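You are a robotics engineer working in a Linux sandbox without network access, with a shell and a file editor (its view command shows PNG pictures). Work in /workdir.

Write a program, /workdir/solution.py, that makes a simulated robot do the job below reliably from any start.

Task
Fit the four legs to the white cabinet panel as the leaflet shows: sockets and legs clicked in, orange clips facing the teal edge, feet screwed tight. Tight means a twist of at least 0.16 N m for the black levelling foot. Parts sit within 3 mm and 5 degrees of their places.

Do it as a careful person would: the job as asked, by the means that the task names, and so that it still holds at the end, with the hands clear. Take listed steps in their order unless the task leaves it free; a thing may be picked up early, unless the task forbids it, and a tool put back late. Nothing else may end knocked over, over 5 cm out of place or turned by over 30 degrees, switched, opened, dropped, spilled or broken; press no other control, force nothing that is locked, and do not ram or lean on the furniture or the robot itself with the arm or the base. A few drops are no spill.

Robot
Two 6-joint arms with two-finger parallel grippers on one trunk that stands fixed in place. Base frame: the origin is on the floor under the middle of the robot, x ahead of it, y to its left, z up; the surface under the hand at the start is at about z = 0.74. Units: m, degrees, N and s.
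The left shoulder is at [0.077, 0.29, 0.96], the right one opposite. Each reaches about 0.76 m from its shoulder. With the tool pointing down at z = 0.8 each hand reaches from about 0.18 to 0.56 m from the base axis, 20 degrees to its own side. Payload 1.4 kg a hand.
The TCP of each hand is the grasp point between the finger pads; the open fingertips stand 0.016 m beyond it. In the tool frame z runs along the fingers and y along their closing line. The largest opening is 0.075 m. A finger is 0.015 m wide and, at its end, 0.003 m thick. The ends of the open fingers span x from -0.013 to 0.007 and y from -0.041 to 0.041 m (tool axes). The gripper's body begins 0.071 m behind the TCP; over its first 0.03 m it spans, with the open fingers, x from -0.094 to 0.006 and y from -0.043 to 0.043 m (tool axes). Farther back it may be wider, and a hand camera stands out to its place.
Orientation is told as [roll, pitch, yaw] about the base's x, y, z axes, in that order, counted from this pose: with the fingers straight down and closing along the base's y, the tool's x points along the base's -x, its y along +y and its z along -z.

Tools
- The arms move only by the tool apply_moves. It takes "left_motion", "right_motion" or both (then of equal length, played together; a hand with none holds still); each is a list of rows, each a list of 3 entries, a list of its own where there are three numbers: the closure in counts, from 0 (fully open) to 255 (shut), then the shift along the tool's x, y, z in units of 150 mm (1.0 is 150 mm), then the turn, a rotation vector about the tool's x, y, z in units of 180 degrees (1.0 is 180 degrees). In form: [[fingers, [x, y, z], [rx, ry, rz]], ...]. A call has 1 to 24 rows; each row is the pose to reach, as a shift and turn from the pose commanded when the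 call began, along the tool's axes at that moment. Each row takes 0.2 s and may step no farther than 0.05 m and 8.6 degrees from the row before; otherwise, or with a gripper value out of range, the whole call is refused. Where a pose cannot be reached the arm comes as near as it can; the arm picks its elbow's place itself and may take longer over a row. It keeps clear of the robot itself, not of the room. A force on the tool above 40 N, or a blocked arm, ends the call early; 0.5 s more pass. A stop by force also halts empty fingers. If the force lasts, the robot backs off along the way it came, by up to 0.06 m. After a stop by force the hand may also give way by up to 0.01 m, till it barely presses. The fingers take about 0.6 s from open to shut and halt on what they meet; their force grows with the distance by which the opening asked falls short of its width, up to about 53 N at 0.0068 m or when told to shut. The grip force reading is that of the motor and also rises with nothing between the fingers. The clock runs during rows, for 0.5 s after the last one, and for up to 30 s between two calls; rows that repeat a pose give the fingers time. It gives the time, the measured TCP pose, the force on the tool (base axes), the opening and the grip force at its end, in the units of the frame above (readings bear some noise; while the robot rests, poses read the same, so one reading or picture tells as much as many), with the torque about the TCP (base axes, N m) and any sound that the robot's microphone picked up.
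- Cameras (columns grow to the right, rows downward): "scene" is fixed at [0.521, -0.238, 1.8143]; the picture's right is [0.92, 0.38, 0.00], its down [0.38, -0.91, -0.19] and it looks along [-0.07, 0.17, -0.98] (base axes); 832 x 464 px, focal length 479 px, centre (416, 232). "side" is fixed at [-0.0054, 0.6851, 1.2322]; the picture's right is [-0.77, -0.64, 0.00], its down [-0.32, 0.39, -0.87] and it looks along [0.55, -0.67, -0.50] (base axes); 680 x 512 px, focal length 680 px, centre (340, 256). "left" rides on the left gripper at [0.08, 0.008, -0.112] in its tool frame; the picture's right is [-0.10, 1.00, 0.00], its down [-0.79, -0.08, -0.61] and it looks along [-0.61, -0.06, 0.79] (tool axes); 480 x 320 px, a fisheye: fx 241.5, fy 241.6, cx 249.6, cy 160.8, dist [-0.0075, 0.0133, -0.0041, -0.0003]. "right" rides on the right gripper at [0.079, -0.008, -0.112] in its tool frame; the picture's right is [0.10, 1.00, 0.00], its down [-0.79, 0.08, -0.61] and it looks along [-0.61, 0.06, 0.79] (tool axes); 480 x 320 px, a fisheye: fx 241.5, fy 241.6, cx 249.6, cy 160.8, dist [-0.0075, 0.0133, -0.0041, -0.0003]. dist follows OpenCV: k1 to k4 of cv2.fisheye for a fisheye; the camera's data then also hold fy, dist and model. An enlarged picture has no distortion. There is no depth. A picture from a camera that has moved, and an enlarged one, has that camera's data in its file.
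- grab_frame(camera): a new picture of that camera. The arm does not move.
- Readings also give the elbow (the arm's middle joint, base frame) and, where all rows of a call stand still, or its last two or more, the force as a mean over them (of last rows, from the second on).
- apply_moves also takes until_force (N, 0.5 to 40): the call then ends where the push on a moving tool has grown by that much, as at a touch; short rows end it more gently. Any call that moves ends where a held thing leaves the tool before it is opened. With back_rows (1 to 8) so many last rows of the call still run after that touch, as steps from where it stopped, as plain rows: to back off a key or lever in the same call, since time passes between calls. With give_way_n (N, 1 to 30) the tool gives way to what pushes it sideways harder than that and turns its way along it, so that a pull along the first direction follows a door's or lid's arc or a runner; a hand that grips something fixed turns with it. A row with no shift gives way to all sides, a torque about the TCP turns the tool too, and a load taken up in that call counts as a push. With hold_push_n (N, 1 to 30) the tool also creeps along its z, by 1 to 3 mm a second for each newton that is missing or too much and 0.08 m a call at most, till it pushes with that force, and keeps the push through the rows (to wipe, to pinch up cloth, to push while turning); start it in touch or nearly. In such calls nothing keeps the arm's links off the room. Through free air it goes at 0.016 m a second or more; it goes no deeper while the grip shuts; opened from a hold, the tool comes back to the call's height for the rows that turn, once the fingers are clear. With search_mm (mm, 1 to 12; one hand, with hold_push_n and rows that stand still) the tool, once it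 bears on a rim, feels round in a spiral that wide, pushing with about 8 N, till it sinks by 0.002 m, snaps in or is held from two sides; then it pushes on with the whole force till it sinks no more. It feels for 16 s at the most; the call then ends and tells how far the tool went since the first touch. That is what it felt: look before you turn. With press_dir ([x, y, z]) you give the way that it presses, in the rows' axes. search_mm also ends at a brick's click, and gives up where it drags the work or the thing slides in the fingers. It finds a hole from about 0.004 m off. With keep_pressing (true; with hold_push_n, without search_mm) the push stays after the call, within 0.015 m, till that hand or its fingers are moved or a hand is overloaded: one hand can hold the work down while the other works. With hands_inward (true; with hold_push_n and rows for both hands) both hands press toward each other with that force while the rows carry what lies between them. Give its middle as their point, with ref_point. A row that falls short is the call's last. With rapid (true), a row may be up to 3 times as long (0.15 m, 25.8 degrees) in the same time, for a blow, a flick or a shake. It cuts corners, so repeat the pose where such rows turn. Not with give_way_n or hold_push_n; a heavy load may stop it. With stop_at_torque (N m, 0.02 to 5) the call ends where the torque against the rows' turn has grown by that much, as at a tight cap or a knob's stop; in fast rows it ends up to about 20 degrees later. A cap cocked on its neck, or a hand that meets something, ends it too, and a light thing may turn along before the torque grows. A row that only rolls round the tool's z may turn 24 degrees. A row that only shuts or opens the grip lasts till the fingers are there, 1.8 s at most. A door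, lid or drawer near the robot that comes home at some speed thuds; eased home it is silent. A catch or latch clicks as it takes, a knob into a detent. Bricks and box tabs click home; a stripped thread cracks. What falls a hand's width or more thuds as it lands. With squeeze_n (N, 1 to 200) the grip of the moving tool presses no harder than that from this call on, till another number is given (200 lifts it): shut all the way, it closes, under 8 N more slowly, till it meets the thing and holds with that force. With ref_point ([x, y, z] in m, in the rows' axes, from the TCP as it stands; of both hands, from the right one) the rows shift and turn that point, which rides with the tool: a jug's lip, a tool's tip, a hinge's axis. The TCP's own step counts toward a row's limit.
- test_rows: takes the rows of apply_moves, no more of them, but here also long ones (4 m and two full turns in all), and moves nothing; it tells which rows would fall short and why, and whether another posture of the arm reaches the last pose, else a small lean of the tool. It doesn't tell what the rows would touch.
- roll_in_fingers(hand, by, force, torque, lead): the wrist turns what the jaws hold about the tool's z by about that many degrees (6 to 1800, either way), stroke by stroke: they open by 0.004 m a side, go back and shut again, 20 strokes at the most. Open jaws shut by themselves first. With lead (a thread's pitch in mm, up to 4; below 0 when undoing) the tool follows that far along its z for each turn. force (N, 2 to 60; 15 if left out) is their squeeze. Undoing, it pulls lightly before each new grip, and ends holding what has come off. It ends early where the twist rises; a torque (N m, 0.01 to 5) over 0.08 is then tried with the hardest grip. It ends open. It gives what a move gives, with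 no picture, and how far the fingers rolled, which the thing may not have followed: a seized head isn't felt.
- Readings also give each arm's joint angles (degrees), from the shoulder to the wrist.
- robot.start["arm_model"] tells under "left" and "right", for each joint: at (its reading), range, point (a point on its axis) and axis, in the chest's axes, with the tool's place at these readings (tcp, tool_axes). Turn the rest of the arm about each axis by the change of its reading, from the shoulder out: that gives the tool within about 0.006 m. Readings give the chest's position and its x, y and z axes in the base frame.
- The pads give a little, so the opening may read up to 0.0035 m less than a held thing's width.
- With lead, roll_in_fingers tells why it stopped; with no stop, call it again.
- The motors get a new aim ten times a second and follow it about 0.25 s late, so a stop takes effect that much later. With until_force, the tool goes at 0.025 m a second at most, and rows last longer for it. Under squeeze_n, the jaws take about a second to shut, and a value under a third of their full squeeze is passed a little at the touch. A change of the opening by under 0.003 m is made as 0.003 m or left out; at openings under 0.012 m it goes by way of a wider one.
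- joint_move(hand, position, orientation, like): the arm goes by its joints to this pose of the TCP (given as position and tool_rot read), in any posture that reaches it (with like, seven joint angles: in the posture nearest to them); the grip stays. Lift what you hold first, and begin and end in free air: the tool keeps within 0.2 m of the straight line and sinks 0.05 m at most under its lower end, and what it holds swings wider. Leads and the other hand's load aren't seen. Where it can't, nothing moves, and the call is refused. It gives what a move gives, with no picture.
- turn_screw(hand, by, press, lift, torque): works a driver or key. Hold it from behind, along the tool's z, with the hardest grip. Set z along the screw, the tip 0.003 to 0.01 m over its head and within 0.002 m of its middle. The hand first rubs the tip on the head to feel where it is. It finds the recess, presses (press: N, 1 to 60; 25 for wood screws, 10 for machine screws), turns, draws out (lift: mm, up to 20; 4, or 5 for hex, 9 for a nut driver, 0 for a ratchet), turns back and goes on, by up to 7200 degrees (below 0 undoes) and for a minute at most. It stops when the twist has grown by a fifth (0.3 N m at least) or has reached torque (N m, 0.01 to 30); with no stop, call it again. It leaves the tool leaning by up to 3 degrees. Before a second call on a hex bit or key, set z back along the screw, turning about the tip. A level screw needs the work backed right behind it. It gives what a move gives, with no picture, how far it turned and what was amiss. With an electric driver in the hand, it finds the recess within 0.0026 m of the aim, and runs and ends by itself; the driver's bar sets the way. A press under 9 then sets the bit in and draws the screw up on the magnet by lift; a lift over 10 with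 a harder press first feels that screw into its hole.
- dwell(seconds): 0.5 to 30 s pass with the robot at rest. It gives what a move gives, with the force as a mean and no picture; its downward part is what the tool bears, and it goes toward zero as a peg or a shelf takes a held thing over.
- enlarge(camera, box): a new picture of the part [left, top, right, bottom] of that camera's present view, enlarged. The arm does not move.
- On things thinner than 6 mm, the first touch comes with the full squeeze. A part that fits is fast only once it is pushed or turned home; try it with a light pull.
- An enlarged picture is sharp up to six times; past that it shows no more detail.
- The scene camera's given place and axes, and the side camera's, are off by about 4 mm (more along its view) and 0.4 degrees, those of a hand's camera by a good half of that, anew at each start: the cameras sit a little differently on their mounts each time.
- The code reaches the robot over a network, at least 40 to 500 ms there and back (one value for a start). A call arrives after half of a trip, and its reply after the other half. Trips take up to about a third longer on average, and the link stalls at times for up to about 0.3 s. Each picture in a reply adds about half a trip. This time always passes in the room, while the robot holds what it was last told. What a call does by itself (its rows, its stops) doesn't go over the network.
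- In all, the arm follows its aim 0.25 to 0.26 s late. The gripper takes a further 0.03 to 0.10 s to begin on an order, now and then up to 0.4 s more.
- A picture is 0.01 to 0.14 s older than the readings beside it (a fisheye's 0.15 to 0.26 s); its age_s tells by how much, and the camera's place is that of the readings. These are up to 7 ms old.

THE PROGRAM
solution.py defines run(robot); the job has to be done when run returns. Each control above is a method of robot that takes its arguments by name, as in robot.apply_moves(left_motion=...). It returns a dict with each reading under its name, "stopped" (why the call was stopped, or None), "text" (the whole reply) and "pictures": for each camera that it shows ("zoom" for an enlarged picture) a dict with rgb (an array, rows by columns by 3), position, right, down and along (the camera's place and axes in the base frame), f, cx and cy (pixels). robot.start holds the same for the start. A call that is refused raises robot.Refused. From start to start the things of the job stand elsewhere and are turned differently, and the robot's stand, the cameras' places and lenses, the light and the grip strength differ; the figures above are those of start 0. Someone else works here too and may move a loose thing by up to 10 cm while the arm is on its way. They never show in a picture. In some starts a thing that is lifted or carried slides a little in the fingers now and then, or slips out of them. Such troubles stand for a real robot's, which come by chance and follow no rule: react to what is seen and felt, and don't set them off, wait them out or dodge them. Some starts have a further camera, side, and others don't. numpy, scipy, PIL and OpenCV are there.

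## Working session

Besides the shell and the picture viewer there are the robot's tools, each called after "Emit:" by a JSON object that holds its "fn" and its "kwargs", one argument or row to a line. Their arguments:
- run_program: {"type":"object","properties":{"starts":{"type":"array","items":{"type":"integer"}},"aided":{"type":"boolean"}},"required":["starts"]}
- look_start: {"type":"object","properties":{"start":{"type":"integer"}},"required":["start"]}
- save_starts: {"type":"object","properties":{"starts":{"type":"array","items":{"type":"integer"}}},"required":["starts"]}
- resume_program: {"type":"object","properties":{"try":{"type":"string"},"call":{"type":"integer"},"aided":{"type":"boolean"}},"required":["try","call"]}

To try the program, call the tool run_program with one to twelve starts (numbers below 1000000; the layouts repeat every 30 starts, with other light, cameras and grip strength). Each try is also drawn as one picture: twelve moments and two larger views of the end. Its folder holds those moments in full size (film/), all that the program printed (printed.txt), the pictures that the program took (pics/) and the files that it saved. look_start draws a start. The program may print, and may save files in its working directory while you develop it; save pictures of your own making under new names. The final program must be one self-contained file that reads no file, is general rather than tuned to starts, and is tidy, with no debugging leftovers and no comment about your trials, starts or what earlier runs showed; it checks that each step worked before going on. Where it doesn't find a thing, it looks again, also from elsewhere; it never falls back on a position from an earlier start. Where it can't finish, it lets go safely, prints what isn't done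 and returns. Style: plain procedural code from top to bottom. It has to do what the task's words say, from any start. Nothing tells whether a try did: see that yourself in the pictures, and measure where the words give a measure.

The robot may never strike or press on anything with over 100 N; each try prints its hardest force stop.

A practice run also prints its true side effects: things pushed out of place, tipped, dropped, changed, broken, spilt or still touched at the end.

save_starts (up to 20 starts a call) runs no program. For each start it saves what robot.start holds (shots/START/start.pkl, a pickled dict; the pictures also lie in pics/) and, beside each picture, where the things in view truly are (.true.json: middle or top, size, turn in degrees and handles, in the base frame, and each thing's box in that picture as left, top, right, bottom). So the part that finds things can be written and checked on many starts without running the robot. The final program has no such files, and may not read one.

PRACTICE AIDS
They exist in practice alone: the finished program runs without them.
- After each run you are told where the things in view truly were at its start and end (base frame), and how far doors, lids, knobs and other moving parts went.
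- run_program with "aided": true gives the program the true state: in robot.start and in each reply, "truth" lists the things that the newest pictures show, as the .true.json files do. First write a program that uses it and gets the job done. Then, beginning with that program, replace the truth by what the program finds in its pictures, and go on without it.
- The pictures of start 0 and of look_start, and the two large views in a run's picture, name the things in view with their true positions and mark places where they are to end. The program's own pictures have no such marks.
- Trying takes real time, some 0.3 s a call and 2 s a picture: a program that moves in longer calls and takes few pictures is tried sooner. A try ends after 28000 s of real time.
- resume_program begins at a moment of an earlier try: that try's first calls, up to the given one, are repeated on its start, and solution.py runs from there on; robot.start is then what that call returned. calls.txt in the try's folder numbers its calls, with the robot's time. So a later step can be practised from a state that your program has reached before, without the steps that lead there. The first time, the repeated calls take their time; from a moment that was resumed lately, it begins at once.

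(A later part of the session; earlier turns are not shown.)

```bash
cd /workdir; ls; wc -l src/*; cat src/a_core.py src/b_shapes.py
```

```text
dev_base.py
errmodel.py
exp.py
kin_test.py
lagan.py
lib0.py
mk_layouts.py
mk_layouts2.py
offl.py
pics
plansim.py
pnp0.py
runs
sheet.py
shots
solution.py
src
start0
t1.py
t2.py
t3.py
t4.py
t5.py
t6.py
t7.py
t8.py
truth.py
v
  306 src/a_core.py
  110 src/b_shapes.py
  342 src/c_vision.py
  316 src/d_plan.py
 1074 total
"""Fit four legs to the cabinet panel: sockets, legs, clips, feet.

Poses are 4 x 4 matrices in the base frame; lengths are in m and angles in rad.
"""
import cv2
import numpy as np
from scipy.optimize import least_squares
from scipy.spatial.transform import Rotation

DEG = np.pi / 180
TABLE, TABLE_WIDTH = 0.74, 0.794
UP = np.array([0.0, 0.0, 1.0])
HANDS = ("left", "right")

# What the program knows at present; run() fills these in.
JOB = {}
ARM = {}


class Setback(Exception):
    """A step did not work out and has to be tried anew."""


# ---------------------------------------------------------------- poses

def shift(x=0.0, y=0.0, z=0.0):
    steps = np.stack(np.broadcast_arrays(x, y, z), -1)
    pose = np.tile(np.eye(4), steps.shape[:-1] + (1, 1))
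    pose[..., :3, 3] = steps
    return pose


def spin(axis, angle):
    i, j = {"x": (1, 2), "y": (2, 0), "z": (0, 1)}[axis]
    pose = np.tile(np.eye(4), np.shape(angle) + (1, 1))
    pose[..., i, i] = pose[..., j, j] = np.cos(angle)
    pose[..., j, i] = np.sin(angle)
    pose[..., i, j] = -np.sin(angle)
    return pose


def pose_of(vector):
    """The pose for a shift and a rotation vector."""
    pose = shift(*vector[:3])
    pose[:3, :3] = Rotation.from_rotvec(vector[3:]).as_matrix()
    return pose


def vector_of(pose):
    return np.concatenate([pose[..., :3, 3], Rotation.from_matrix(pose[..., :3, :3]).as_rotvec()], -1)


def inverse(pose):
    return np.linalg.inv(pose)


def carry(pose, points):
    """Points given in a frame, seen from outside it."""
    return np.asarray(points) @ np.swapaxes(pose[..., :3, :3], -1, -2) + (
        pose[..., None, :3, 3] if np.ndim(points) > 1 else pose[..., :3, 3])


def length(vectors):
    return np.linalg.norm(vectors, axis=-1)


def unit(vectors):
    return vectors / np.maximum(length(vectors), 1e-12)[..., None]


def wrap(angle):
    return (angle + np.pi) % (2 * np.pi) - np.pi


def heading(pose):
    return np.arctan2(pose[1, 0], pose[0, 0])


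def pointing(azimuth, tilt):
    """Fingers down, then swung toward the azimuth by tilt, which lowers the hand's camera."""
    return spin("z", azimuth) @ spin("y", np.pi - tilt)


# ---------------------------------------------------------------- the arms

SHOULDER = {"left": np.array([0.06, 0.3, 0.96]), "right": np.array([0.06, -0.3, 0.96])}
SHOULDER_LINK, UPPER_ARM, FOREARM, WRIST_LINK, ELBOW_BEND = 0.02, 0.264, 0.2523, 0.074, 13.76 * DEG
TOOL = shift(0.044, 0, 0.1663)
JOINT_AXES = (2, 1, 1, 1, 0, 2)
JOINT_LOW = np.array([-140, -84, 24, -85, -85, -115]) * DEG
JOINT_HIGH = np.array([140, 114, 171, 85, 85, 115]) * DEG
LINK_MASS = np.array([1.47, 0.98, 0.47, 0.4, 0.7])
STIFFNESS = np.array([80.0, 80.0, 80.0, 10.0, 10.0, 10.0])
SAG = np.array([0.03, 0.03, 0.1, 0.28, 0.25, 0.2]) * DEG
# Spread of an arm's errors: joint zeros, sag, place of the shoulder, place of the camera.
ERROR_SPREAD = np.concatenate([
    np.array([1, 1, 1, 4, 2, 4]) * DEG, np.array([0.001, 0.02, 0.04, 0.08, 0.08, 0.001]) * DEG,
    [0.015, 0.01, 0.01, 0.5 * DEG, DEG, 0.01 * DEG], [0.002, 0.002, 0.004], [0.25 * DEG] * 3])
FULL_GAP = 0.075


def links(hand, q):
    """The frames of the six joints and of the tool."""
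    q = np.moveaxis(q, -1, 0)
    steps = [shift(*SHOULDER[hand]) @ spin("z", q[0]), shift(SHOULDER_LINK) @ spin("y", q[1]),
             shift(z=UPPER_ARM) @ spin("y", q[2] - ELBOW_BEND), shift(z=FOREARM) @ spin("y", q[3] + ELBOW_BEND),
             shift(z=WRIST_LINK) @ spin("x", q[4]), spin("z", q[5]), TOOL]
    frames = [steps[0]]
    for step in steps[1:]:
        frames.append(frames[-1] @ step)
    return np.stack(frames, -3)


def joints(hand, tool):
    """Joint angles for tool poses; out of reach, the elbow comes out straight and so beyond its range."""
    x, y, z = np.moveaxis((tool @ inverse(TOOL))[..., :3, 3] - SHOULDER[hand], -1, 0)
    pan = np.arctan2(y, x)
    turned = spin("z", -pan) @ tool
    pitch = np.arctan2(turned[..., 0, 2], turned[..., 2, 2]) % (2 * np.pi)
    wrist = spin("y", -pitch) @ turned
    out, up = np.hypot(x, y) - SHOULDER_LINK - WRIST_LINK * np.sin(pitch), z - WRIST_LINK * np.cos(pitch)
    elbow = np.arccos(np.clip((out**2 + up**2 - UPPER_ARM**2 - FOREARM**2) / (2 * UPPER_ARM * FOREARM), -1, 1))
    lift = np.arctan2(out, up) - np.arctan2(FOREARM * np.sin(elbow), UPPER_ARM + FOREARM * np.cos(elbow))
    return np.stack([pan, lift, elbow + ELBOW_BEND, pitch - lift - elbow - ELBOW_BEND,
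                     np.arctan2(-wrist[..., 1, 2], wrist[..., 2, 2]),
                     np.arctan2(-wrist[..., 0, 1], wrist[..., 0, 0])], -1)


def slack(q):
    """How far the joints are from the ends of their ranges."""
    return np.minimum(q - JOINT_LOW, JOINT_HIGH - q).min(-1)


def torques(frames, point, force):
    """Joint torques from a force at a point."""
    axes = np.stack([frames[..., j, :3, axis] for j, axis in enumerate(JOINT_AXES)], -2)
    return (axes * np.cross(point[..., None, :] - frames[..., :6, :3, 3], force)).sum(-1)


def sag(hand, q, errors):
    frames = links(hand, q)
    at, tool = frames[..., :3, 3], frames[..., 5, :, :]
    middles = [(at[..., k, :] + at[..., k + 1, :]) / 2 for k in (1, 2, 3)]
    middles += [carry(tool, (0, 0, 0.02)), carry(tool, (0.012, 0, 0.08))]
    load = sum(torques(frames, middle, -9.81 * mass * UP) * (np.arange(6) <= k + 1)
               for k, (middle, mass) in enumerate(zip(middles, LINK_MASS)))
    return load * (SAG + errors[6:12])


def mount(hand, errors):
    return shift(*SHOULDER[hand]) @ pose_of(errors[12:18]) @ shift(*-SHOULDER[hand])


def true_links(hand, q, errors=None):
    """Where the arm truly is when its motors read q."""
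    errors = ARM[hand]["errors"] if errors is None else errors
    return mount(hand, errors) @ links(hand, q + errors[:6] + sag(hand, q, errors))


def motor_angles(hand, tool, force=None):
    """What to tell the motors so that the tool truly gets there and presses with that force."""
    errors = ARM[hand]["errors"]
    q = joints(hand, inverse(mount(hand, errors)) @ tool)
    aim = np.where((q[..., 2:3] > ELBOW_BEND + 1e-6), q - errors[:6] - sag(hand, q, errors), 0.0)
    if force is not None:
        frames = links(hand, q)
        aim = aim + torques(frames, frames[..., 6, :3, 3], force) * (1 / STIFFNESS + SAG)
    return aim


# ---------------------------------------------------------------- talking to the robot

def ask(control, **arguments):
    """Call the robot and keep its latest readings and what it heard."""
    reply = getattr(JOB["robot"], control)(**arguments)
    if "left_position" in reply:
        JOB["readings"] = reply
    JOB["snaps"] += "snap" in str(reply.get("heard", ""))
    return reply


def reading(hand, name):
    return np.array(JOB["readings"][f"{hand}_{name}"])


def read_pose(hand):
    pose = shift(*reading(hand, "position"))
    pose[:3, :3] = Rotation.from_euler("xyz", reading(hand, "tool_rot"), degrees=True).as_matrix()
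    return pose @ pointing(0, 0)


def read_angles(hand):
    return joints(hand, read_pose(hand))


def tool_pose(hand):
    return true_links(hand, read_angles(hand))[6]


def small_steps(hand, waypoints, pace):
    """Joint angles, one set a row, along straight lines in joint space through the waypoints."""
    rows, last = [], ARM[hand]["aim"]
    for q in waypoints:
        poses = links(hand, np.linspace(last, q, 13))[:, 6]
        moves = vector_of(inverse(poses[:-1]) @ poses[1:])
        count = 12 * max(length(moves[:, :3]).max() / 0.047, length(moves[:, 3:]).max() / (8.2 * DEG)) / pace
        rows += list(np.linspace(last, q, max(int(np.ceil(count)), 1) + 1)[1:])
        last = q
    return rows


def drive(hand, waypoints, pace=1.0, rest=0, **options):
    """Move through the waypoints (motor angles). Returns why the arm stopped early, or None."""
    arm = ARM[hand]
    todo = small_steps(hand, waypoints, pace)
    todo += todo[-1:] * rest
    while todo:
        moves = vector_of(inverse(links(hand, arm["aim"])[6]) @ links(hand, np.array(todo[:24]))[:, 6])
        count = int(np.argmax(np.append(length(moves[:, 3:]) > 170 * DEG, True)))
        rows = [[arm["fingers"], (move[:3] / 0.15).tolist(), (move[3:] / np.pi).tolist()] for move in moves[:count]]
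        reply = ask("apply_moves", **{hand + "_motion": rows}, **options)
        trouble = reply["stopped"] or next((key for key in reply if "out of reach" in key), None)
        if trouble:
            arm["aim"] = read_angles(hand)
            return trouble
        arm["aim"], todo = todo[count - 1], todo[count:]
    return None


def move(hand, waypoints, pace=1.0, rest=0):
    trouble = drive(hand, waypoints, pace, rest)
    if trouble:
        raise Setback(f"the {hand} arm stopped: {trouble}")


def set_fingers(hand, gap):
    """Open to that gap, or with 0 shut with the full force. Returns the gap that is read."""
    ARM[hand]["fingers"] = int(round(255 * (1 - min(gap / FULL_GAP, 1))))
    drive(hand, [ARM[hand]["aim"]], rest=3)
    return float(reading(hand, "finger_gap"))


def joint_move(hand, q):
    pose = links(hand, q)[6]
    angles = Rotation.from_matrix((pose @ pointing(0, 0))[:3, :3]).as_euler("xyz", degrees=True)
    reply = ask("joint_move", hand=hand, position=pose[:3, 3].tolist(), orientation=angles.tolist())
    ARM[hand]["aim"] = read_angles(hand) if reply["stopped"] else q


# ---------------------------------------------------------------- pictures

def camera_pose(picture):
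    pose = shift(*picture["position"])
    pose[:3, :3] = np.array([picture["right"], picture["down"], picture["along"]]).T
    return pose


def view_of(picture, pose):
    return {"rgb": np.asarray(picture["rgb"], np.float32), "pose": pose, "f": picture["f"],
            "centre": np.array([picture["cx"], picture["cy"]]), "hidden": []}


def project(view, points):
    seen = carry(inverse(view["pose"]), points)
    return seen[..., :2] / np.maximum(seen[..., 2:], 1e-3) * view["f"] + view["centre"]


def sample(image, pixels):
    """Image values at pixel positions of shape (rows, columns, 2)."""
    pixels = (pixels - 0.5).astype(np.float32)
    return cv2.remap(image, pixels[..., 0], pixels[..., 1], cv2.INTER_LINEAR, borderMode=cv2.BORDER_REPLICATE)


def within(view, pixels, margin=2):
    return ((pixels > margin) & (pixels < np.array(view["rgb"].shape[1::-1]) - margin)).all(-1)


def scene_view(box=None):
    if box is None:
        picture = ask("grab_frame", camera="scene")["pictures"]["scene"]
    else:
        picture = ask("enlarge", camera="scene", box=[int(round(edge)) for edge in box])["pictures"]["zoom"]
    return view_of(picture, shift(z=JOB["scene_lift"]) @ camera_pose(picture))


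def fisheye_pixels(hand, tool, points):
    lens = ARM[hand]["lens"]
    seen = carry(inverse(tool @ ARM[hand]["camera"]), points)
    return unit(seen[..., :2]) * np.arctan2(length(seen[..., :2]), seen[..., 2])[..., None] * lens[0] + lens[1:]


def hand_view(hand, points, margin=8):
    """An enlarged picture from the hand's camera that takes in these points."""
    arm, tool = ARM[hand], tool_pose(hand)
    pixels = fisheye_pixels(hand, tool, points)
    low = np.clip(pixels.min(0) - margin, (70, 0), (350, 240))
    high = np.clip(pixels.max(0) + margin, low + 80, (430, 320))
    picture = ask("enlarge", camera=hand, box=[int(edge) for edge in (*low, *high)])["pictures"]["zoom"]
    on_camera = inverse(read_pose(hand) @ arm["camera"]) @ camera_pose(picture)
    view = view_of(picture, tool @ arm["camera"] @ pose_of(arm["errors"][18:]) @ on_camera)
    view["on_camera"] = on_camera
    half = reading(hand, "finger_gap") / 2
    for side in (-1, 1):
        finger = [(x, side * (half + y), z) for x, z, thick in FINGER for y in (-0.002, thick + 0.002)]
        view["hidden"].append(project(view, carry(tool, finger)))
    return view


# ---------------------------------------------------------------- shapes

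# Tubes round the z axis: inner radius, outer radius, bottom, top. Boxes: two opposite corners.
TUBES = {
    "socket": [(0, 0.0073, 0, 0.012), (0, 0.028, 0.012, 0.016), (0.0175, 0.022, 0.016, 0.040)],
    "leg": [(0, 0.016, 0, 0.064), (0, 0.0155, 0.064, 0.100)],
    "clip": [(0.0168, 0.022, 0, 0.016)],
    "foot": [(0.0168, 0.021, 0, 0.024), (0, 0.0278, 0.024, 0.034)],
    "shoulder": [(0, 0.05, -0.1, 0.06)],
    "mast": [(0, 0.06, 0.8, 1.8)],
}
BOXES = {
    "clip": [((0.021, -0.006, 0, 0.036, 0.006, 0.016)), ((0.036, -0.022, 0, 0.040, 0.022, 0.016))],
    "panel": [(-0.12, -0.15, -0.018, 0.126, 0.15, 0)],
    "rack": [(-0.032, -0.078, -0.016, 0.032, 0.078, 0)],
    "leaflet": [(0, -0.21, -0.02, 0.3, 0.21, 0)],
    "beam": [(-0.08, -0.43, 0.80, 0.165, 0.43, 0.872)],
    "table": [(-2, -2, -1, 2, 2, 0)],
    "cabinet": [(0.1, -1, -0.5, 1.2, -0.015, 0.185)],
}
HEIGHT = {"socket": 0.040, "leg": 0.100, "clip": 0.016, "foot": 0.034, "panel": 0}
# The tilts at which a part can come to rest.
RESTS = {"socket": (0, 29, 104, 180), "leg": (90, 0), "clip": (0,), "foot": (0, 74, 180)}
# The panel's frame lies in the middle of its white top, with x toward the teal edge.
PANEL_TOP = TABLE + 0.018
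HOLES = np.array([(x, y, 0) for x in (-0.075, 0.075) for y in (-0.105, 0.105)])
# Corners of a finger in the tool frame: x, z and its thickness there.
FINGER = ((0.008, 0.018, 0.003), (-0.009, 0.018, 0.003), (0.008, -0.072, 0.024), (-0.094, -0.052, 0.024))


def circle(radius, z, count):
    angles = np.arange(count) * 2 * np.pi / count
    return np.stack([radius * np.cos(angles), radius * np.sin(angles), np.full(count, z)], -1)


def box_corners(box):
    return np.array([(box[i], box[j], box[k]) for i in (0, 3) for j in (1, 4) for k in (2, 5)])


def hull_points(kind, count=12):
    """Points that span a thing."""
    rings = [circle(outer, z, count) for _, outer, *ends in TUBES.get(kind, []) for z in ends]
    return np.concatenate(rings + [box_corners(box) for box in BOXES.get(kind, [])])


def middle(kind, pose):
    return carry(pose, (0, 0, HEIGHT[kind] / 2))


def distance(kind, points):
    """How far points in a thing's own frame lie outside it."""
    radius, z = np.hypot(points[..., 0], points[..., 1]), points[..., 2]
    excesses = [np.stack([np.maximum(radius - outer, (inner or -1) - radius), np.maximum(low - z, z - high)], -1)
                for inner, outer, low, high in TUBES.get(kind, [])]
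    excesses += [np.maximum(np.array(box[:3]) - points, points - box[3:]) for box in BOXES.get(kind, [])]
    return np.min([length(np.maximum(excess, 0)) + np.minimum(excess.max(-1), 0) for excess in excesses], 0)


def first_hit(kind, eye, rays):
    """How far unit rays from the eye go till they meet a thing, in its own frame."""
    rays = np.where(np.abs(rays) < 1e-9, 1e-9, rays)
    flat = (rays[:, :2] ** 2).sum(1)
    nearest = -rays[:, :2] @ eye[:2] / flat
    passing = eye[:2] @ eye[:2] - nearest**2 * flat
    hits = []
    for inner, outer, low, high in TUBES.get(kind, []):
        bore, body = (np.sqrt(np.maximum(radius**2 - passing, 0) / flat) for radius in (inner, outer - 5e-5))
        ends = (np.array([[low + 5e-5], [high - 5e-5]]) - eye[2]) / rays[:, 2]
        enter, leave = np.maximum(ends.min(0), nearest - body), np.minimum(ends.max(0), nearest + body)
        enter = np.where(np.abs(enter - nearest) < bore, nearest + bore, enter)
        hits.append(np.where(enter < leave, enter, np.inf))
    for box in BOXES.get(kind, []):
        ends = (np.reshape(box, (2, 1, 3)) + [[[5e-5]], [[-5e-5]]] - eye) / rays
        enter, leave = ends.min(0).max(1), ends.max(0).min(1)
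        hits.append(np.where(enter < leave, enter, np.inf))
    return np.min(hits, 0)


def lines(ends, spacing):
    """Points and directions along straight edges."""
    points, ways = [], []
    for start, end in np.array(ends, float).reshape(-1, 2, 3):
        count = max(int(length(end - start) / spacing), 1)
        points.append(start + (end - start) * (np.arange(count)[:, None] + 0.5) / count)
        ways.append(np.tile(unit(end - start), (count, 1)))
    return points, ways


def edges(kind, eye, spacing):
    """Points and directions along a thing's sharp edges and, as seen from the eye, its round sides."""
    if kind == "panel":
        corners = [(-0.12, -0.15, 0), (0.12, -0.15, 0), (0.12, 0.15, 0), (-0.12, 0.15, 0)]
        points, ways = lines([(corners[k - 1], corners[k]) for k in range(4)], spacing)
        ring = circle(0.0077, 0, 20)
        return points + [hole + ring for hole in HOLES], ways + [unit(np.cross(ring, UP))] * 4
    ends, rings = [], []
    for inner, outer, low, high in TUBES.get(kind, []):
        rings += [circle(radius, z, int(2 * np.pi * radius / spacing))
                  for radius in (inner, outer) for z in (low, high)
                  if radius and not any(other[1] > outer and z in other[2:] for other in TUBES[kind])]
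        for side in (-1, 1):
            angle = np.arctan2(eye[1], eye[0]) + side * np.arccos(outer / max(length(eye[:2]), outer))
            ends += [(outer * np.cos(angle), outer * np.sin(angle), z) for z in (low, high)]
    for box in BOXES.get(kind, []):
        corners = box_corners(box)
        ends += [corners[n] for k in range(8) for bit in (1, 2, 4) if not k & bit for n in (k, k + bit)]
    points, ways = lines(ends, spacing)
    return points + rings, ways + [unit(np.cross(UP, ring)) for ring in rings]
```

```bash
cd /workdir; cat src/c_vision.py
```

```text
# ---------------------------------------------------------------- fitting shapes to pictures

def tones(view, kind):
    """Three images: one that is higher on this kind of thing than around it, the brightness, and their scale."""
    key = kind if kind in ("panel", "clip") else "grey"
    if key not in view:
        rgb = cv2.GaussianBlur(view["rgb"], (0, 0), 0.6)
        mix = {"panel": (0.3, 0, 0.7), "clip": (1.6, -2.4, 0), "grey": (-2.5, 0, 1.6)}[key]
        view[key] = rgb @ np.float32(mix), rgb.sum(2), cv2.blur(rgb.mean(2), (7, 7)) + 25
    return view[key]


def hide(view, things):
    """Leave out of later fits the parts of the picture that these things cover."""
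    outlines = view["hidden"] + [project(view, carry(thing["pose"], hull_points(thing["kind"]) * 1.04))
                                 for thing in things if carry(inverse(view["pose"]), thing["pose"][:3, 3])[2] > 0.05]
    mask = np.zeros(view["rgb"].shape[:2], np.uint8)
    for outline in outlines:
        cv2.fillConvexPoly(mask, cv2.convexHull(np.clip(outline, -3000, 3000).astype(np.int32)), 1)
    view["open"] = 1 - cv2.dilate(mask, np.ones((5, 5))).astype(np.float32)
    view["open"][[0, 1, -2, -1]] = view["open"][:, [0, 1, -2, -1]] = 0


def pixel_size(view, point):
    return length(point - view["pose"][:3, 3]) / view["f"]


def visible_edges(view, kind, pose, spacing):
    """Edge points in view, their pixels, the normals there (outward on the outline) and which are outline."""
    eye = carry(inverse(pose), view["pose"][:3, 3])
    points, ways = map(np.concatenate, edges(kind, eye, spacing))
    rays = unit(points - eye)
    across = np.cross(rays, ways)
    keep, across = length(across) > 0.2, unit(across)
    outer = np.ones(len(points), bool)
    if kind != "panel":
        def free(offset):
            return np.isinf(first_hit(kind, eye, unit(points + offset * across - eye)))
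        near = 3.5 * pixel_size(view, pose[:3, 3])
        ahead, behind = free(0.0001), free(-0.0002)
        outer = ahead != behind
        keep &= (first_hit(kind, eye, rays) > length(points - eye) - 0.0005) & (outer | ~(free(near) | free(-near)))
        across[behind] *= -1
    world = carry(pose, points[keep])
    pixels = project(view, world)
    normals = unit(project(view, carry(pose, (points + 1e-4 * ways)[keep])) - pixels)[:, ::-1] * (1, -1)
    outward = project(view, carry(pose, (points + 1e-4 * across)[keep])) - pixels
    normals *= np.sign((normals * outward).sum(1))[:, None]
    shown = carry(inverse(view["pose"]), world)[:, 2] > 0.03
    return world[shown], pixels[shown], normals[shown], outer[keep][shown]


def edge_steps(view, kind, pixels, normals, outer, half):
    """The step in tone across each edge point, at several places of each."""
    steps = [sample(image, pixels - half * normals[:, None]) - sample(image, pixels + half * normals[:, None])
             for image in tones(view, kind)[:2]]
    return np.where(outer[:, None], steps[0], np.abs(steps[1])) * sample(view["open"], pixels)


def rough_match(view, kind, pose, reach):
    """Slide a thing level within reach to where the picture bears it out best. Returns the pose and its merit."""
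    _, pixels, normals, outer = visible_edges(view, kind, pose, 0.005)
    if len(pixels) < 8:
        return pose, 0.0
    step = max(0.002, reach / 17)
    grid = np.arange(-reach, reach + 1e-6, step)
    slides = np.stack(np.meshgrid(grid, grid, [0.0]), -1).reshape(-1, 3)
    centre = middle(kind, pose)
    moved = pixels[:, None] + project(view, centre + slides) - project(view, centre)
    steps = edge_steps(view, kind, moved, normals, outer, max(0.8 * step / pixel_size(view, centre), 1.3))
    merits = (np.clip(steps / sample(tones(view, kind)[2], moved) / 0.35, -0.3, 1) - 0.3).sum(0)
    return shift(*slides[merits.argmax()]) @ pose, merits.max()


def fit(view, kind, pose, spread, reaches, axes=np.eye(3)):
    """Refine a pose on the picture's edges, searching ever nearer (reaches, in m).

    The spread tells how far it may be off in shift and turn, along these axes. Returns the pose, the
    share of the visible outline that was found, how much that is, a merit, and the pose's information.
    """
    centre = middle(kind, pose)
    size, frame = pixel_size(view, centre), shift(*centre)
    frame[:3, :3] = axes
    start, change, prior = inverse(frame) @ pose, np.zeros(6), np.diag(1 / np.square(spread))
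    result = {"kind": kind, "pose": pose, "share": 0.0, "found": 0.0, "merit": -1.0}
    for reach in reaches:
        reach = max(reach / size, 2.0)
        points, pixels, normals, outer = visible_edges(view, kind, pose, 0.004 if kind == "panel" else 0.002)
        if len(points) < 8:
            return result
        offsets = np.arange(-np.ceil(reach), np.ceil(reach) + 0.1, 0.5)
        places = pixels[:, None] + offsets[:, None] * normals[:, None]
        steps = np.maximum(edge_steps(view, kind, places, normals, outer, 1.0), 0)
        best = (np.sqrt(steps) * np.exp(-0.5 * (offsets / reach) ** 2)).argmax(1)
        around = np.clip(best[:, None] + np.arange(-3, 4), 0, len(offsets) - 1)
        peaks = np.take_along_axis(steps, around, 1)
        strength = peaks.max(1) / sample(tones(view, kind)[2], pixels[:, None])[:, 0]
        peaks = np.maximum(peaks - 0.5 * peaks.max(1, keepdims=True), 0) + 1e-9
        misses = (peaks * offsets[around]).sum(1) / peaks.sum(1)
        shown = sample(view["open"], pixels[:, None])[:, 0] > 0.99
        trust = np.clip(strength / 0.12 - 0.5, 0, 1) * np.where(outer, 1, 0.3) * shown
        slopes = np.stack([((project(view, points + 1e-5 * axis) - pixels) * normals).sum(1) / 1e-5
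                           for axis in axes.T], 1)
        slopes = np.hstack([slopes, np.cross(carry(inverse(frame), points) - change[:3], slopes)])
        step = np.zeros(6)
        for scale in (reach, reach / 2, reach / 3, reach / 4):
            weights = trust / (scale**2 + (misses - slopes @ step) ** 2)
            information = slopes.T * weights @ slopes / 3
            step = np.linalg.solve(information + prior, slopes.T * weights @ misses / 3 - prior @ change)
        change = change + step
        pose = frame @ pose_of(change) @ start
        found = trust * (np.abs(misses - slopes @ step) < max(0.0007 / size, 1.1))
    outline = max((outer & shown).sum(), 1)
    merit = (found[outer].sum() - 0.5 * outline + (found / 0.3 - 0.45)[~outer & shown].sum() * 0.5)
    return {"kind": kind, "pose": pose, "share": found[outer].sum() / outline, "found": found[outer].sum(),
            "merit": merit, "information": information, 'bias':np.median((misses - slopes @ step)[outer&shown])}


# ---------------------------------------------------------------- finding things

def support(point):
    """The height of what lies under a point: the panel, a rack or the table."""
    for thing in JOB["fixtures"] + [JOB["panel"]]:
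        local = carry(inverse(thing["pose"]), point) * (1, 1, 0)
        if thing["kind"] in ("panel", "rack") and distance(thing["kind"], local) <= 0:
            return thing["pose"][2, 3], thing["kind"]
    return TABLE, "table"


def resting(kind, point, tilt, azimuth):
    """The pose of a part that rests at that tilt with its middle over the point."""
    pose = spin("z", azimuth) @ spin("y", tilt * DEG) @ shift(z=-HEIGHT[kind] / 2)
    height, under = support(point)
    sunk = 0.012 if (kind, tilt, under) == ("socket", 0, "rack") else 0
    return shift(point[0], point[1], height - sunk - carry(pose, hull_points(kind))[:, 2].min()) @ pose


def on_ray(view, pixel, z):
    """The point at height z that shows at this pixel."""
    ray = view["pose"][:3, :3] @ np.append((pixel - view["centre"]) / view["f"], 1)
    return view["pose"][:3, 3] + ray * (z - view["pose"][2, 3]) / min(ray[2], -1e-3)


def thread_first(view, leg):
    """Turn a leg's pose end for end if the ridges show on its other end."""
    eye = carry(inverse(leg), view["pose"][:3, 3])
    around, z = np.meshgrid(np.arctan2(eye[1], eye[0]) + np.linspace(-0.8, 0.8, 7), np.linspace(0.003, 0.031, 57),
                            indexing="ij")
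    ridges = []
    for offset in (0, 0.066):
        pixels = project(view, carry(leg, np.stack([0.0155 * np.cos(around), 0.0155 * np.sin(around), z + offset], -1)))
        shades = np.diff(sample(tones(view, "leg")[1], pixels)) * sample(view["open"], pixels)[:, 1:]
        ridges.append(np.abs(shades @ (np.hanning(56) * np.exp(2j * np.pi * z[0, 1:] / 0.004))).mean())
    return leg @ shift(z=0.1) @ spin("y", np.pi) if ridges[0] > ridges[1] else leg


def match(view, kind, point, reach, spread, guesses=()):
    """The best fit of a part of this kind near the point, resting in any way or posed as guessed."""
    trials = []
    for tilt in RESTS[kind]:
        turns = 24 if kind == "clip" else 1 if tilt % 180 == 0 else 18 if kind == "leg" else 12
        for azimuth in np.arange(turns) * (np.pi if kind == "leg" else 2 * np.pi) / turns:
            height = middle(kind, resting(kind, point, tilt, azimuth))[2]
            pose = resting(kind, on_ray(view, project(view, point), height), tilt, azimuth)
            trials.append((*rough_match(view, kind, pose, reach), tilt))
    trials.sort(key=lambda trial: -trial[1])
    tilts, reaches = [trial[2] for trial in trials], (0.004, 0.003, 0.002, 0.001, 0.001)
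    parts = [fit(view, kind, rough_match(view, kind, pose, reach)[0], spread, reaches) for pose in guesses]
    for rank, (pose, _, tilt) in enumerate(trials):
        if rank < 2 or tilts.index(tilt) == rank and rank < 16:
            parts.append(fit(view, kind, pose, spread, reaches))
            parts[-1]["merit"] -= 18 * (tilt == 180)
    part = max(parts, key=lambda part: part["merit"])
    if kind == "leg":
        part["pose"] = thread_first(view, part["pose"])
    return part


def blobs(view, mask, smallest, largest):
    """Points on the table where the mask is thickest, within these radii."""
    depth = cv2.distanceTransform(mask.astype(np.uint8), cv2.DIST_L2, 5)
    points = []
    while len(points) < 60:
        row, column = np.unravel_index(depth.argmax(), depth.shape)
        point = on_ray(view, np.array([column, row]) + 0.5, TABLE + 0.018)
        radius = depth[row, column]
        if radius < max(smallest / pixel_size(view, point), 2):
            break
        if radius * pixel_size(view, point) < largest:
            points.append(point)
        cv2.circle(depth, (int(column), int(row)), int(1.6 * radius) + 1, 0, -1)
    return points


def is_seen(part):
    return part["share"] > 0.55 and part["found"] > 45


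def covers(thing, point):
    local = carry(inverse(thing["pose"]), point)
    return distance(thing["kind"], local) < 0.006 or thing["kind"] in RESTS and length(local - HEIGHT[thing["kind"]] / 2 * UP) < 0.025


def parts_in(view, known, spread):
    """The loose parts in a picture, beside those known already."""
    red, green, blue = cv2.split(np.log(cv2.GaussianBlur(view["rgb"], (0, 0), 1.2) + 10))
    wood = np.percentile(red - blue, 75)
    is_wood = np.abs(red - blue - wood) < 0.1
    grey = (red - blue < wood - 0.28) & (red < np.median(red[is_wood]) + 0.1) & (green - red < 0.2)
    orange = (red - green > np.median((red - green)[is_wood]) + 0.35).astype(np.uint8)
    for contour in cv2.findContours(orange, cv2.RETR_EXTERNAL, cv2.CHAIN_APPROX_SIMPLE)[0]:
        cv2.drawContours(orange, [contour], 0, 1, -1)
    hide(view, known)
    found = []
    for kinds, mask in ((("clip",), orange), (("socket", "foot", "leg"), grey)):
        for point in blobs(view, mask * view["open"], 0.012, 0.036):
            if not on_table(point) or any(covers(part, point) for part in found):
                continue
            part = max((match(view, kind, point, 0.034 if kind == "leg" else 0.012, spread) for kind in kinds),
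                       key=lambda part: part["merit"])
            if is_seen(part) and not any(covers(other, middle(part["kind"], part["pose"])) for other in found + known):
                found.append(part)
    return found


def find_board(view, likeness, corners, xs, ys, turns):
    """Where a flat thing with these corners stands out most among the places given: contrast and pose."""
    points, ways = map(np.concatenate, lines([(corners[k - 1], corners[k]) for k in range(4)], 0.03))
    inward = corners.mean(0) - points
    inward = 0.008 * unit(inward - ways * (inward * ways).sum(1, keepdims=True))
    x, y = (grid.ravel() for grid in np.meshgrid(xs, ys))
    best = (-1.0, None)
    for turn in turns * DEG:
        poses = shift(x, y) @ spin("z", turn)
        inner, outer = (project(view, carry(poses, points + side * inward)) for side in (1, -1))
        steps = np.clip(sample(likeness, inner) - sample(likeness, outer), -0.2, 0.4) * within(view, outer)
        if steps.mean(1).max() > best[0]:
            best = steps.mean(1).max(), poses[steps.mean(1).argmax()]
    return best


def top_corners(kind):
    return box_corners(BOXES[kind][0])[[1, 3, 7, 5]]


def find_panel(view):
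    """Find the white panel anywhere before the robot, and which of its long edges is the teal one."""
    corners = top_corners("panel") + PANEL_TOP * UP
    contrast, pose = find_board(view, np.log(tones(view, "panel")[0] + 25), corners, np.arange(0.25, 0.75, 0.008),
                                np.arange(-0.3, 0.3, 0.008), np.arange(0, 180, 4))
    pose = shift(z=PANEL_TOP) @ pose
    label = np.stack(np.meshgrid(np.linspace(0.095, 0.125, 9), np.linspace(-0.04, 0.04, 15), 0.0), -1)[:, :, 0]
    teal = [np.diff(np.log(sample(view["rgb"], project(view, carry(pose, label * (side, 1, 1)))) + 10))[..., 0].mean()
            for side in (1, -1)]
    move_panel(pose @ spin("z", np.pi * (teal[1] > teal[0])))
    hide(view, JOB["fitted"])
    panel = fit(view, "panel", JOB["panel"]["pose"], (0.01, 0.01, 0.01, 0.003, 0.003, 0.1),
                (0.012, 0.008, 0.005, 0.003, 0.002, 0.001))
    if panel["share"] < 0.6 or abs(teal[1] - teal[0]) < 0.05:
        raise Setback("the panel is not to be seen")
    move_panel(panel["pose"])


def move_panel(pose):
    """Take this as the panel's pose, set level, with all that is fitted to it."""
    pose = shift(pose[0, 3], pose[1, 3], PANEL_TOP) @ spin("z", heading(pose))
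    change = pose @ inverse(JOB["panel"]["pose"])
    for thing in JOB["fitted"] + [JOB["panel"]]:
        thing["pose"] = change @ thing["pose"]


def find_table(view):
    """The x of the table's front edge and the y of its left and right edges; it is darker beyond them."""
    x, y = JOB["panel"]["pose"][:2, 3]
    xs, ys = np.arange(x + 0.2, 0.12, -0.002), np.arange(y - 0.6, y + 0.6, 0.002)
    pixels = project(view, np.stack(np.meshgrid(xs, ys, TABLE, indexing="ij"), -1)[:, :, 0])
    green = np.ma.array(np.log(sample(view["rgb"], pixels)[..., 1] + 10), mask=sample(view["open"], pixels) < 0.99)

    def drops(image):
        steps = image[:, :-9] - np.ma.maximum(image[:, 3:-6], image[:, 9:])
        return np.pad(np.clip(np.ma.median(steps, 0).filled(0), 0, 0.3) * (steps.count(0) > 40), (1, 8))

    span = round(TABLE_WIDTH / 0.002)
    right = np.argmax(drops(green[:200])[span:] + drops(green[:200, ::-1])[::-1][:-span])
    front = np.argmax(np.append(drops(green[:, right:right + span].T)[:-1] > 0.12, True))
    return xs[front], ys[right + span], ys[right]


def on_table(point, inset=-0.03):
    front, left, right = JOB["table"]
    return (point[..., 0] > front + inset) & (point[..., 0] < 0.9) & (
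        point[..., 1] < left - inset) & (point[..., 1] > right + inset)


def find_fixtures(view):
    """The racks, the leaflet, the table, the cabinet along its right edge, and the robot's own trunk."""
    x, y = JOB["panel"]["pose"][:2, 3]
    fixtures = []
    red, green, blue = cv2.split(np.log(cv2.GaussianBlur(view["rgb"], (0, 0), 1.5) + 10))
    for side in (-1, 1):
        contrast, pose = find_board(view, green - blue, top_corners("rack") + (TABLE + 0.016) * UP,
                                    x + np.arange(-0.2, 0.2, 0.005), y + side * np.arange(0.14, 0.36, 0.005),
                                    np.arange(0, 180, 4))
        if contrast > 0.2:
            fixtures.append({"kind": "rack", "pose": shift(z=TABLE + 0.016) @ pose})
    lean = shift(z=TABLE) @ spin("y", -60 * DEG)
    paper = cv2.morphologyEx(blue - red + 0.3 * blue, cv2.MORPH_CLOSE, np.ones((5, 5)))
    contrast, pose = find_board(view, paper, carry(lean, top_corners("leaflet")), x + np.arange(0.12, 0.42, 0.006),
                                y + np.arange(-0.25, 0.25, 0.008), np.arange(-24, 25, 2))
    fixtures.append({"kind": "leaflet", "pose": pose @ lean})
    hide(view, fixtures + [JOB["panel"]])
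    JOB["table"] = find_table(view)
    places = [("table", TABLE * UP), ("cabinet", (0, JOB["table"][2], TABLE)), ("beam", 0 * UP), ("mast", 0 * UP)]
    places += [("shoulder", SHOULDER[hand]) for hand in HANDS]
    return fixtures + [{"kind": kind, "pose": shift(*place)} for kind, place in places]


def sharp_scene(whole):
    """The scene camera's picture, pieced together from enlarged ones where the work lies."""
    size = np.array(whole["rgb"].shape[1::-1])
    zoom = min((whole["pose"][2, 3] - TABLE) / whole["f"] / 0.001, 6)
    view = {"rgb": cv2.resize(whole["rgb"], None, fx=zoom, fy=zoom), "pose": whole["pose"], "f": whole["f"] * zoom,
            "centre": whole["centre"] * zoom, "hidden": []}
    points = np.stack(np.meshgrid(np.arange(0.1, 0.9, 0.02), np.arange(-0.7, 0.7, 0.02), TABLE), -1).reshape(-1, 3)
    pixels = project(whole, points[on_table(points, -0.06)])
    pixels, tile = pixels[within(whole, pixels)], size / zoom
    low, high = pixels.min(0), pixels.max(0)
    starts = [np.linspace(first, max(last - span, first), int((last - first) / span) + 1)
              for first, last, span in zip(low, high, tile)]
    for corner in np.stack(np.meshgrid(*starts), -1).reshape(-1, 2):
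        if ((pixels > corner) & (pixels < corner + tile)).all(1).any():
            paste(view, scene_view([*corner, *np.minimum(corner + tile, size)]))
    return view


def paste(view, piece):
    scale = view["f"] / piece["f"]
    offset = view["centre"] - 0.5 - scale * (piece["centre"] - 0.5)
    cv2.warpAffine(piece["rgb"], np.c_[scale * np.eye(2), offset], view["rgb"].shape[1::-1], view["rgb"],
                   borderMode=cv2.BORDER_TRANSPARENT)
```

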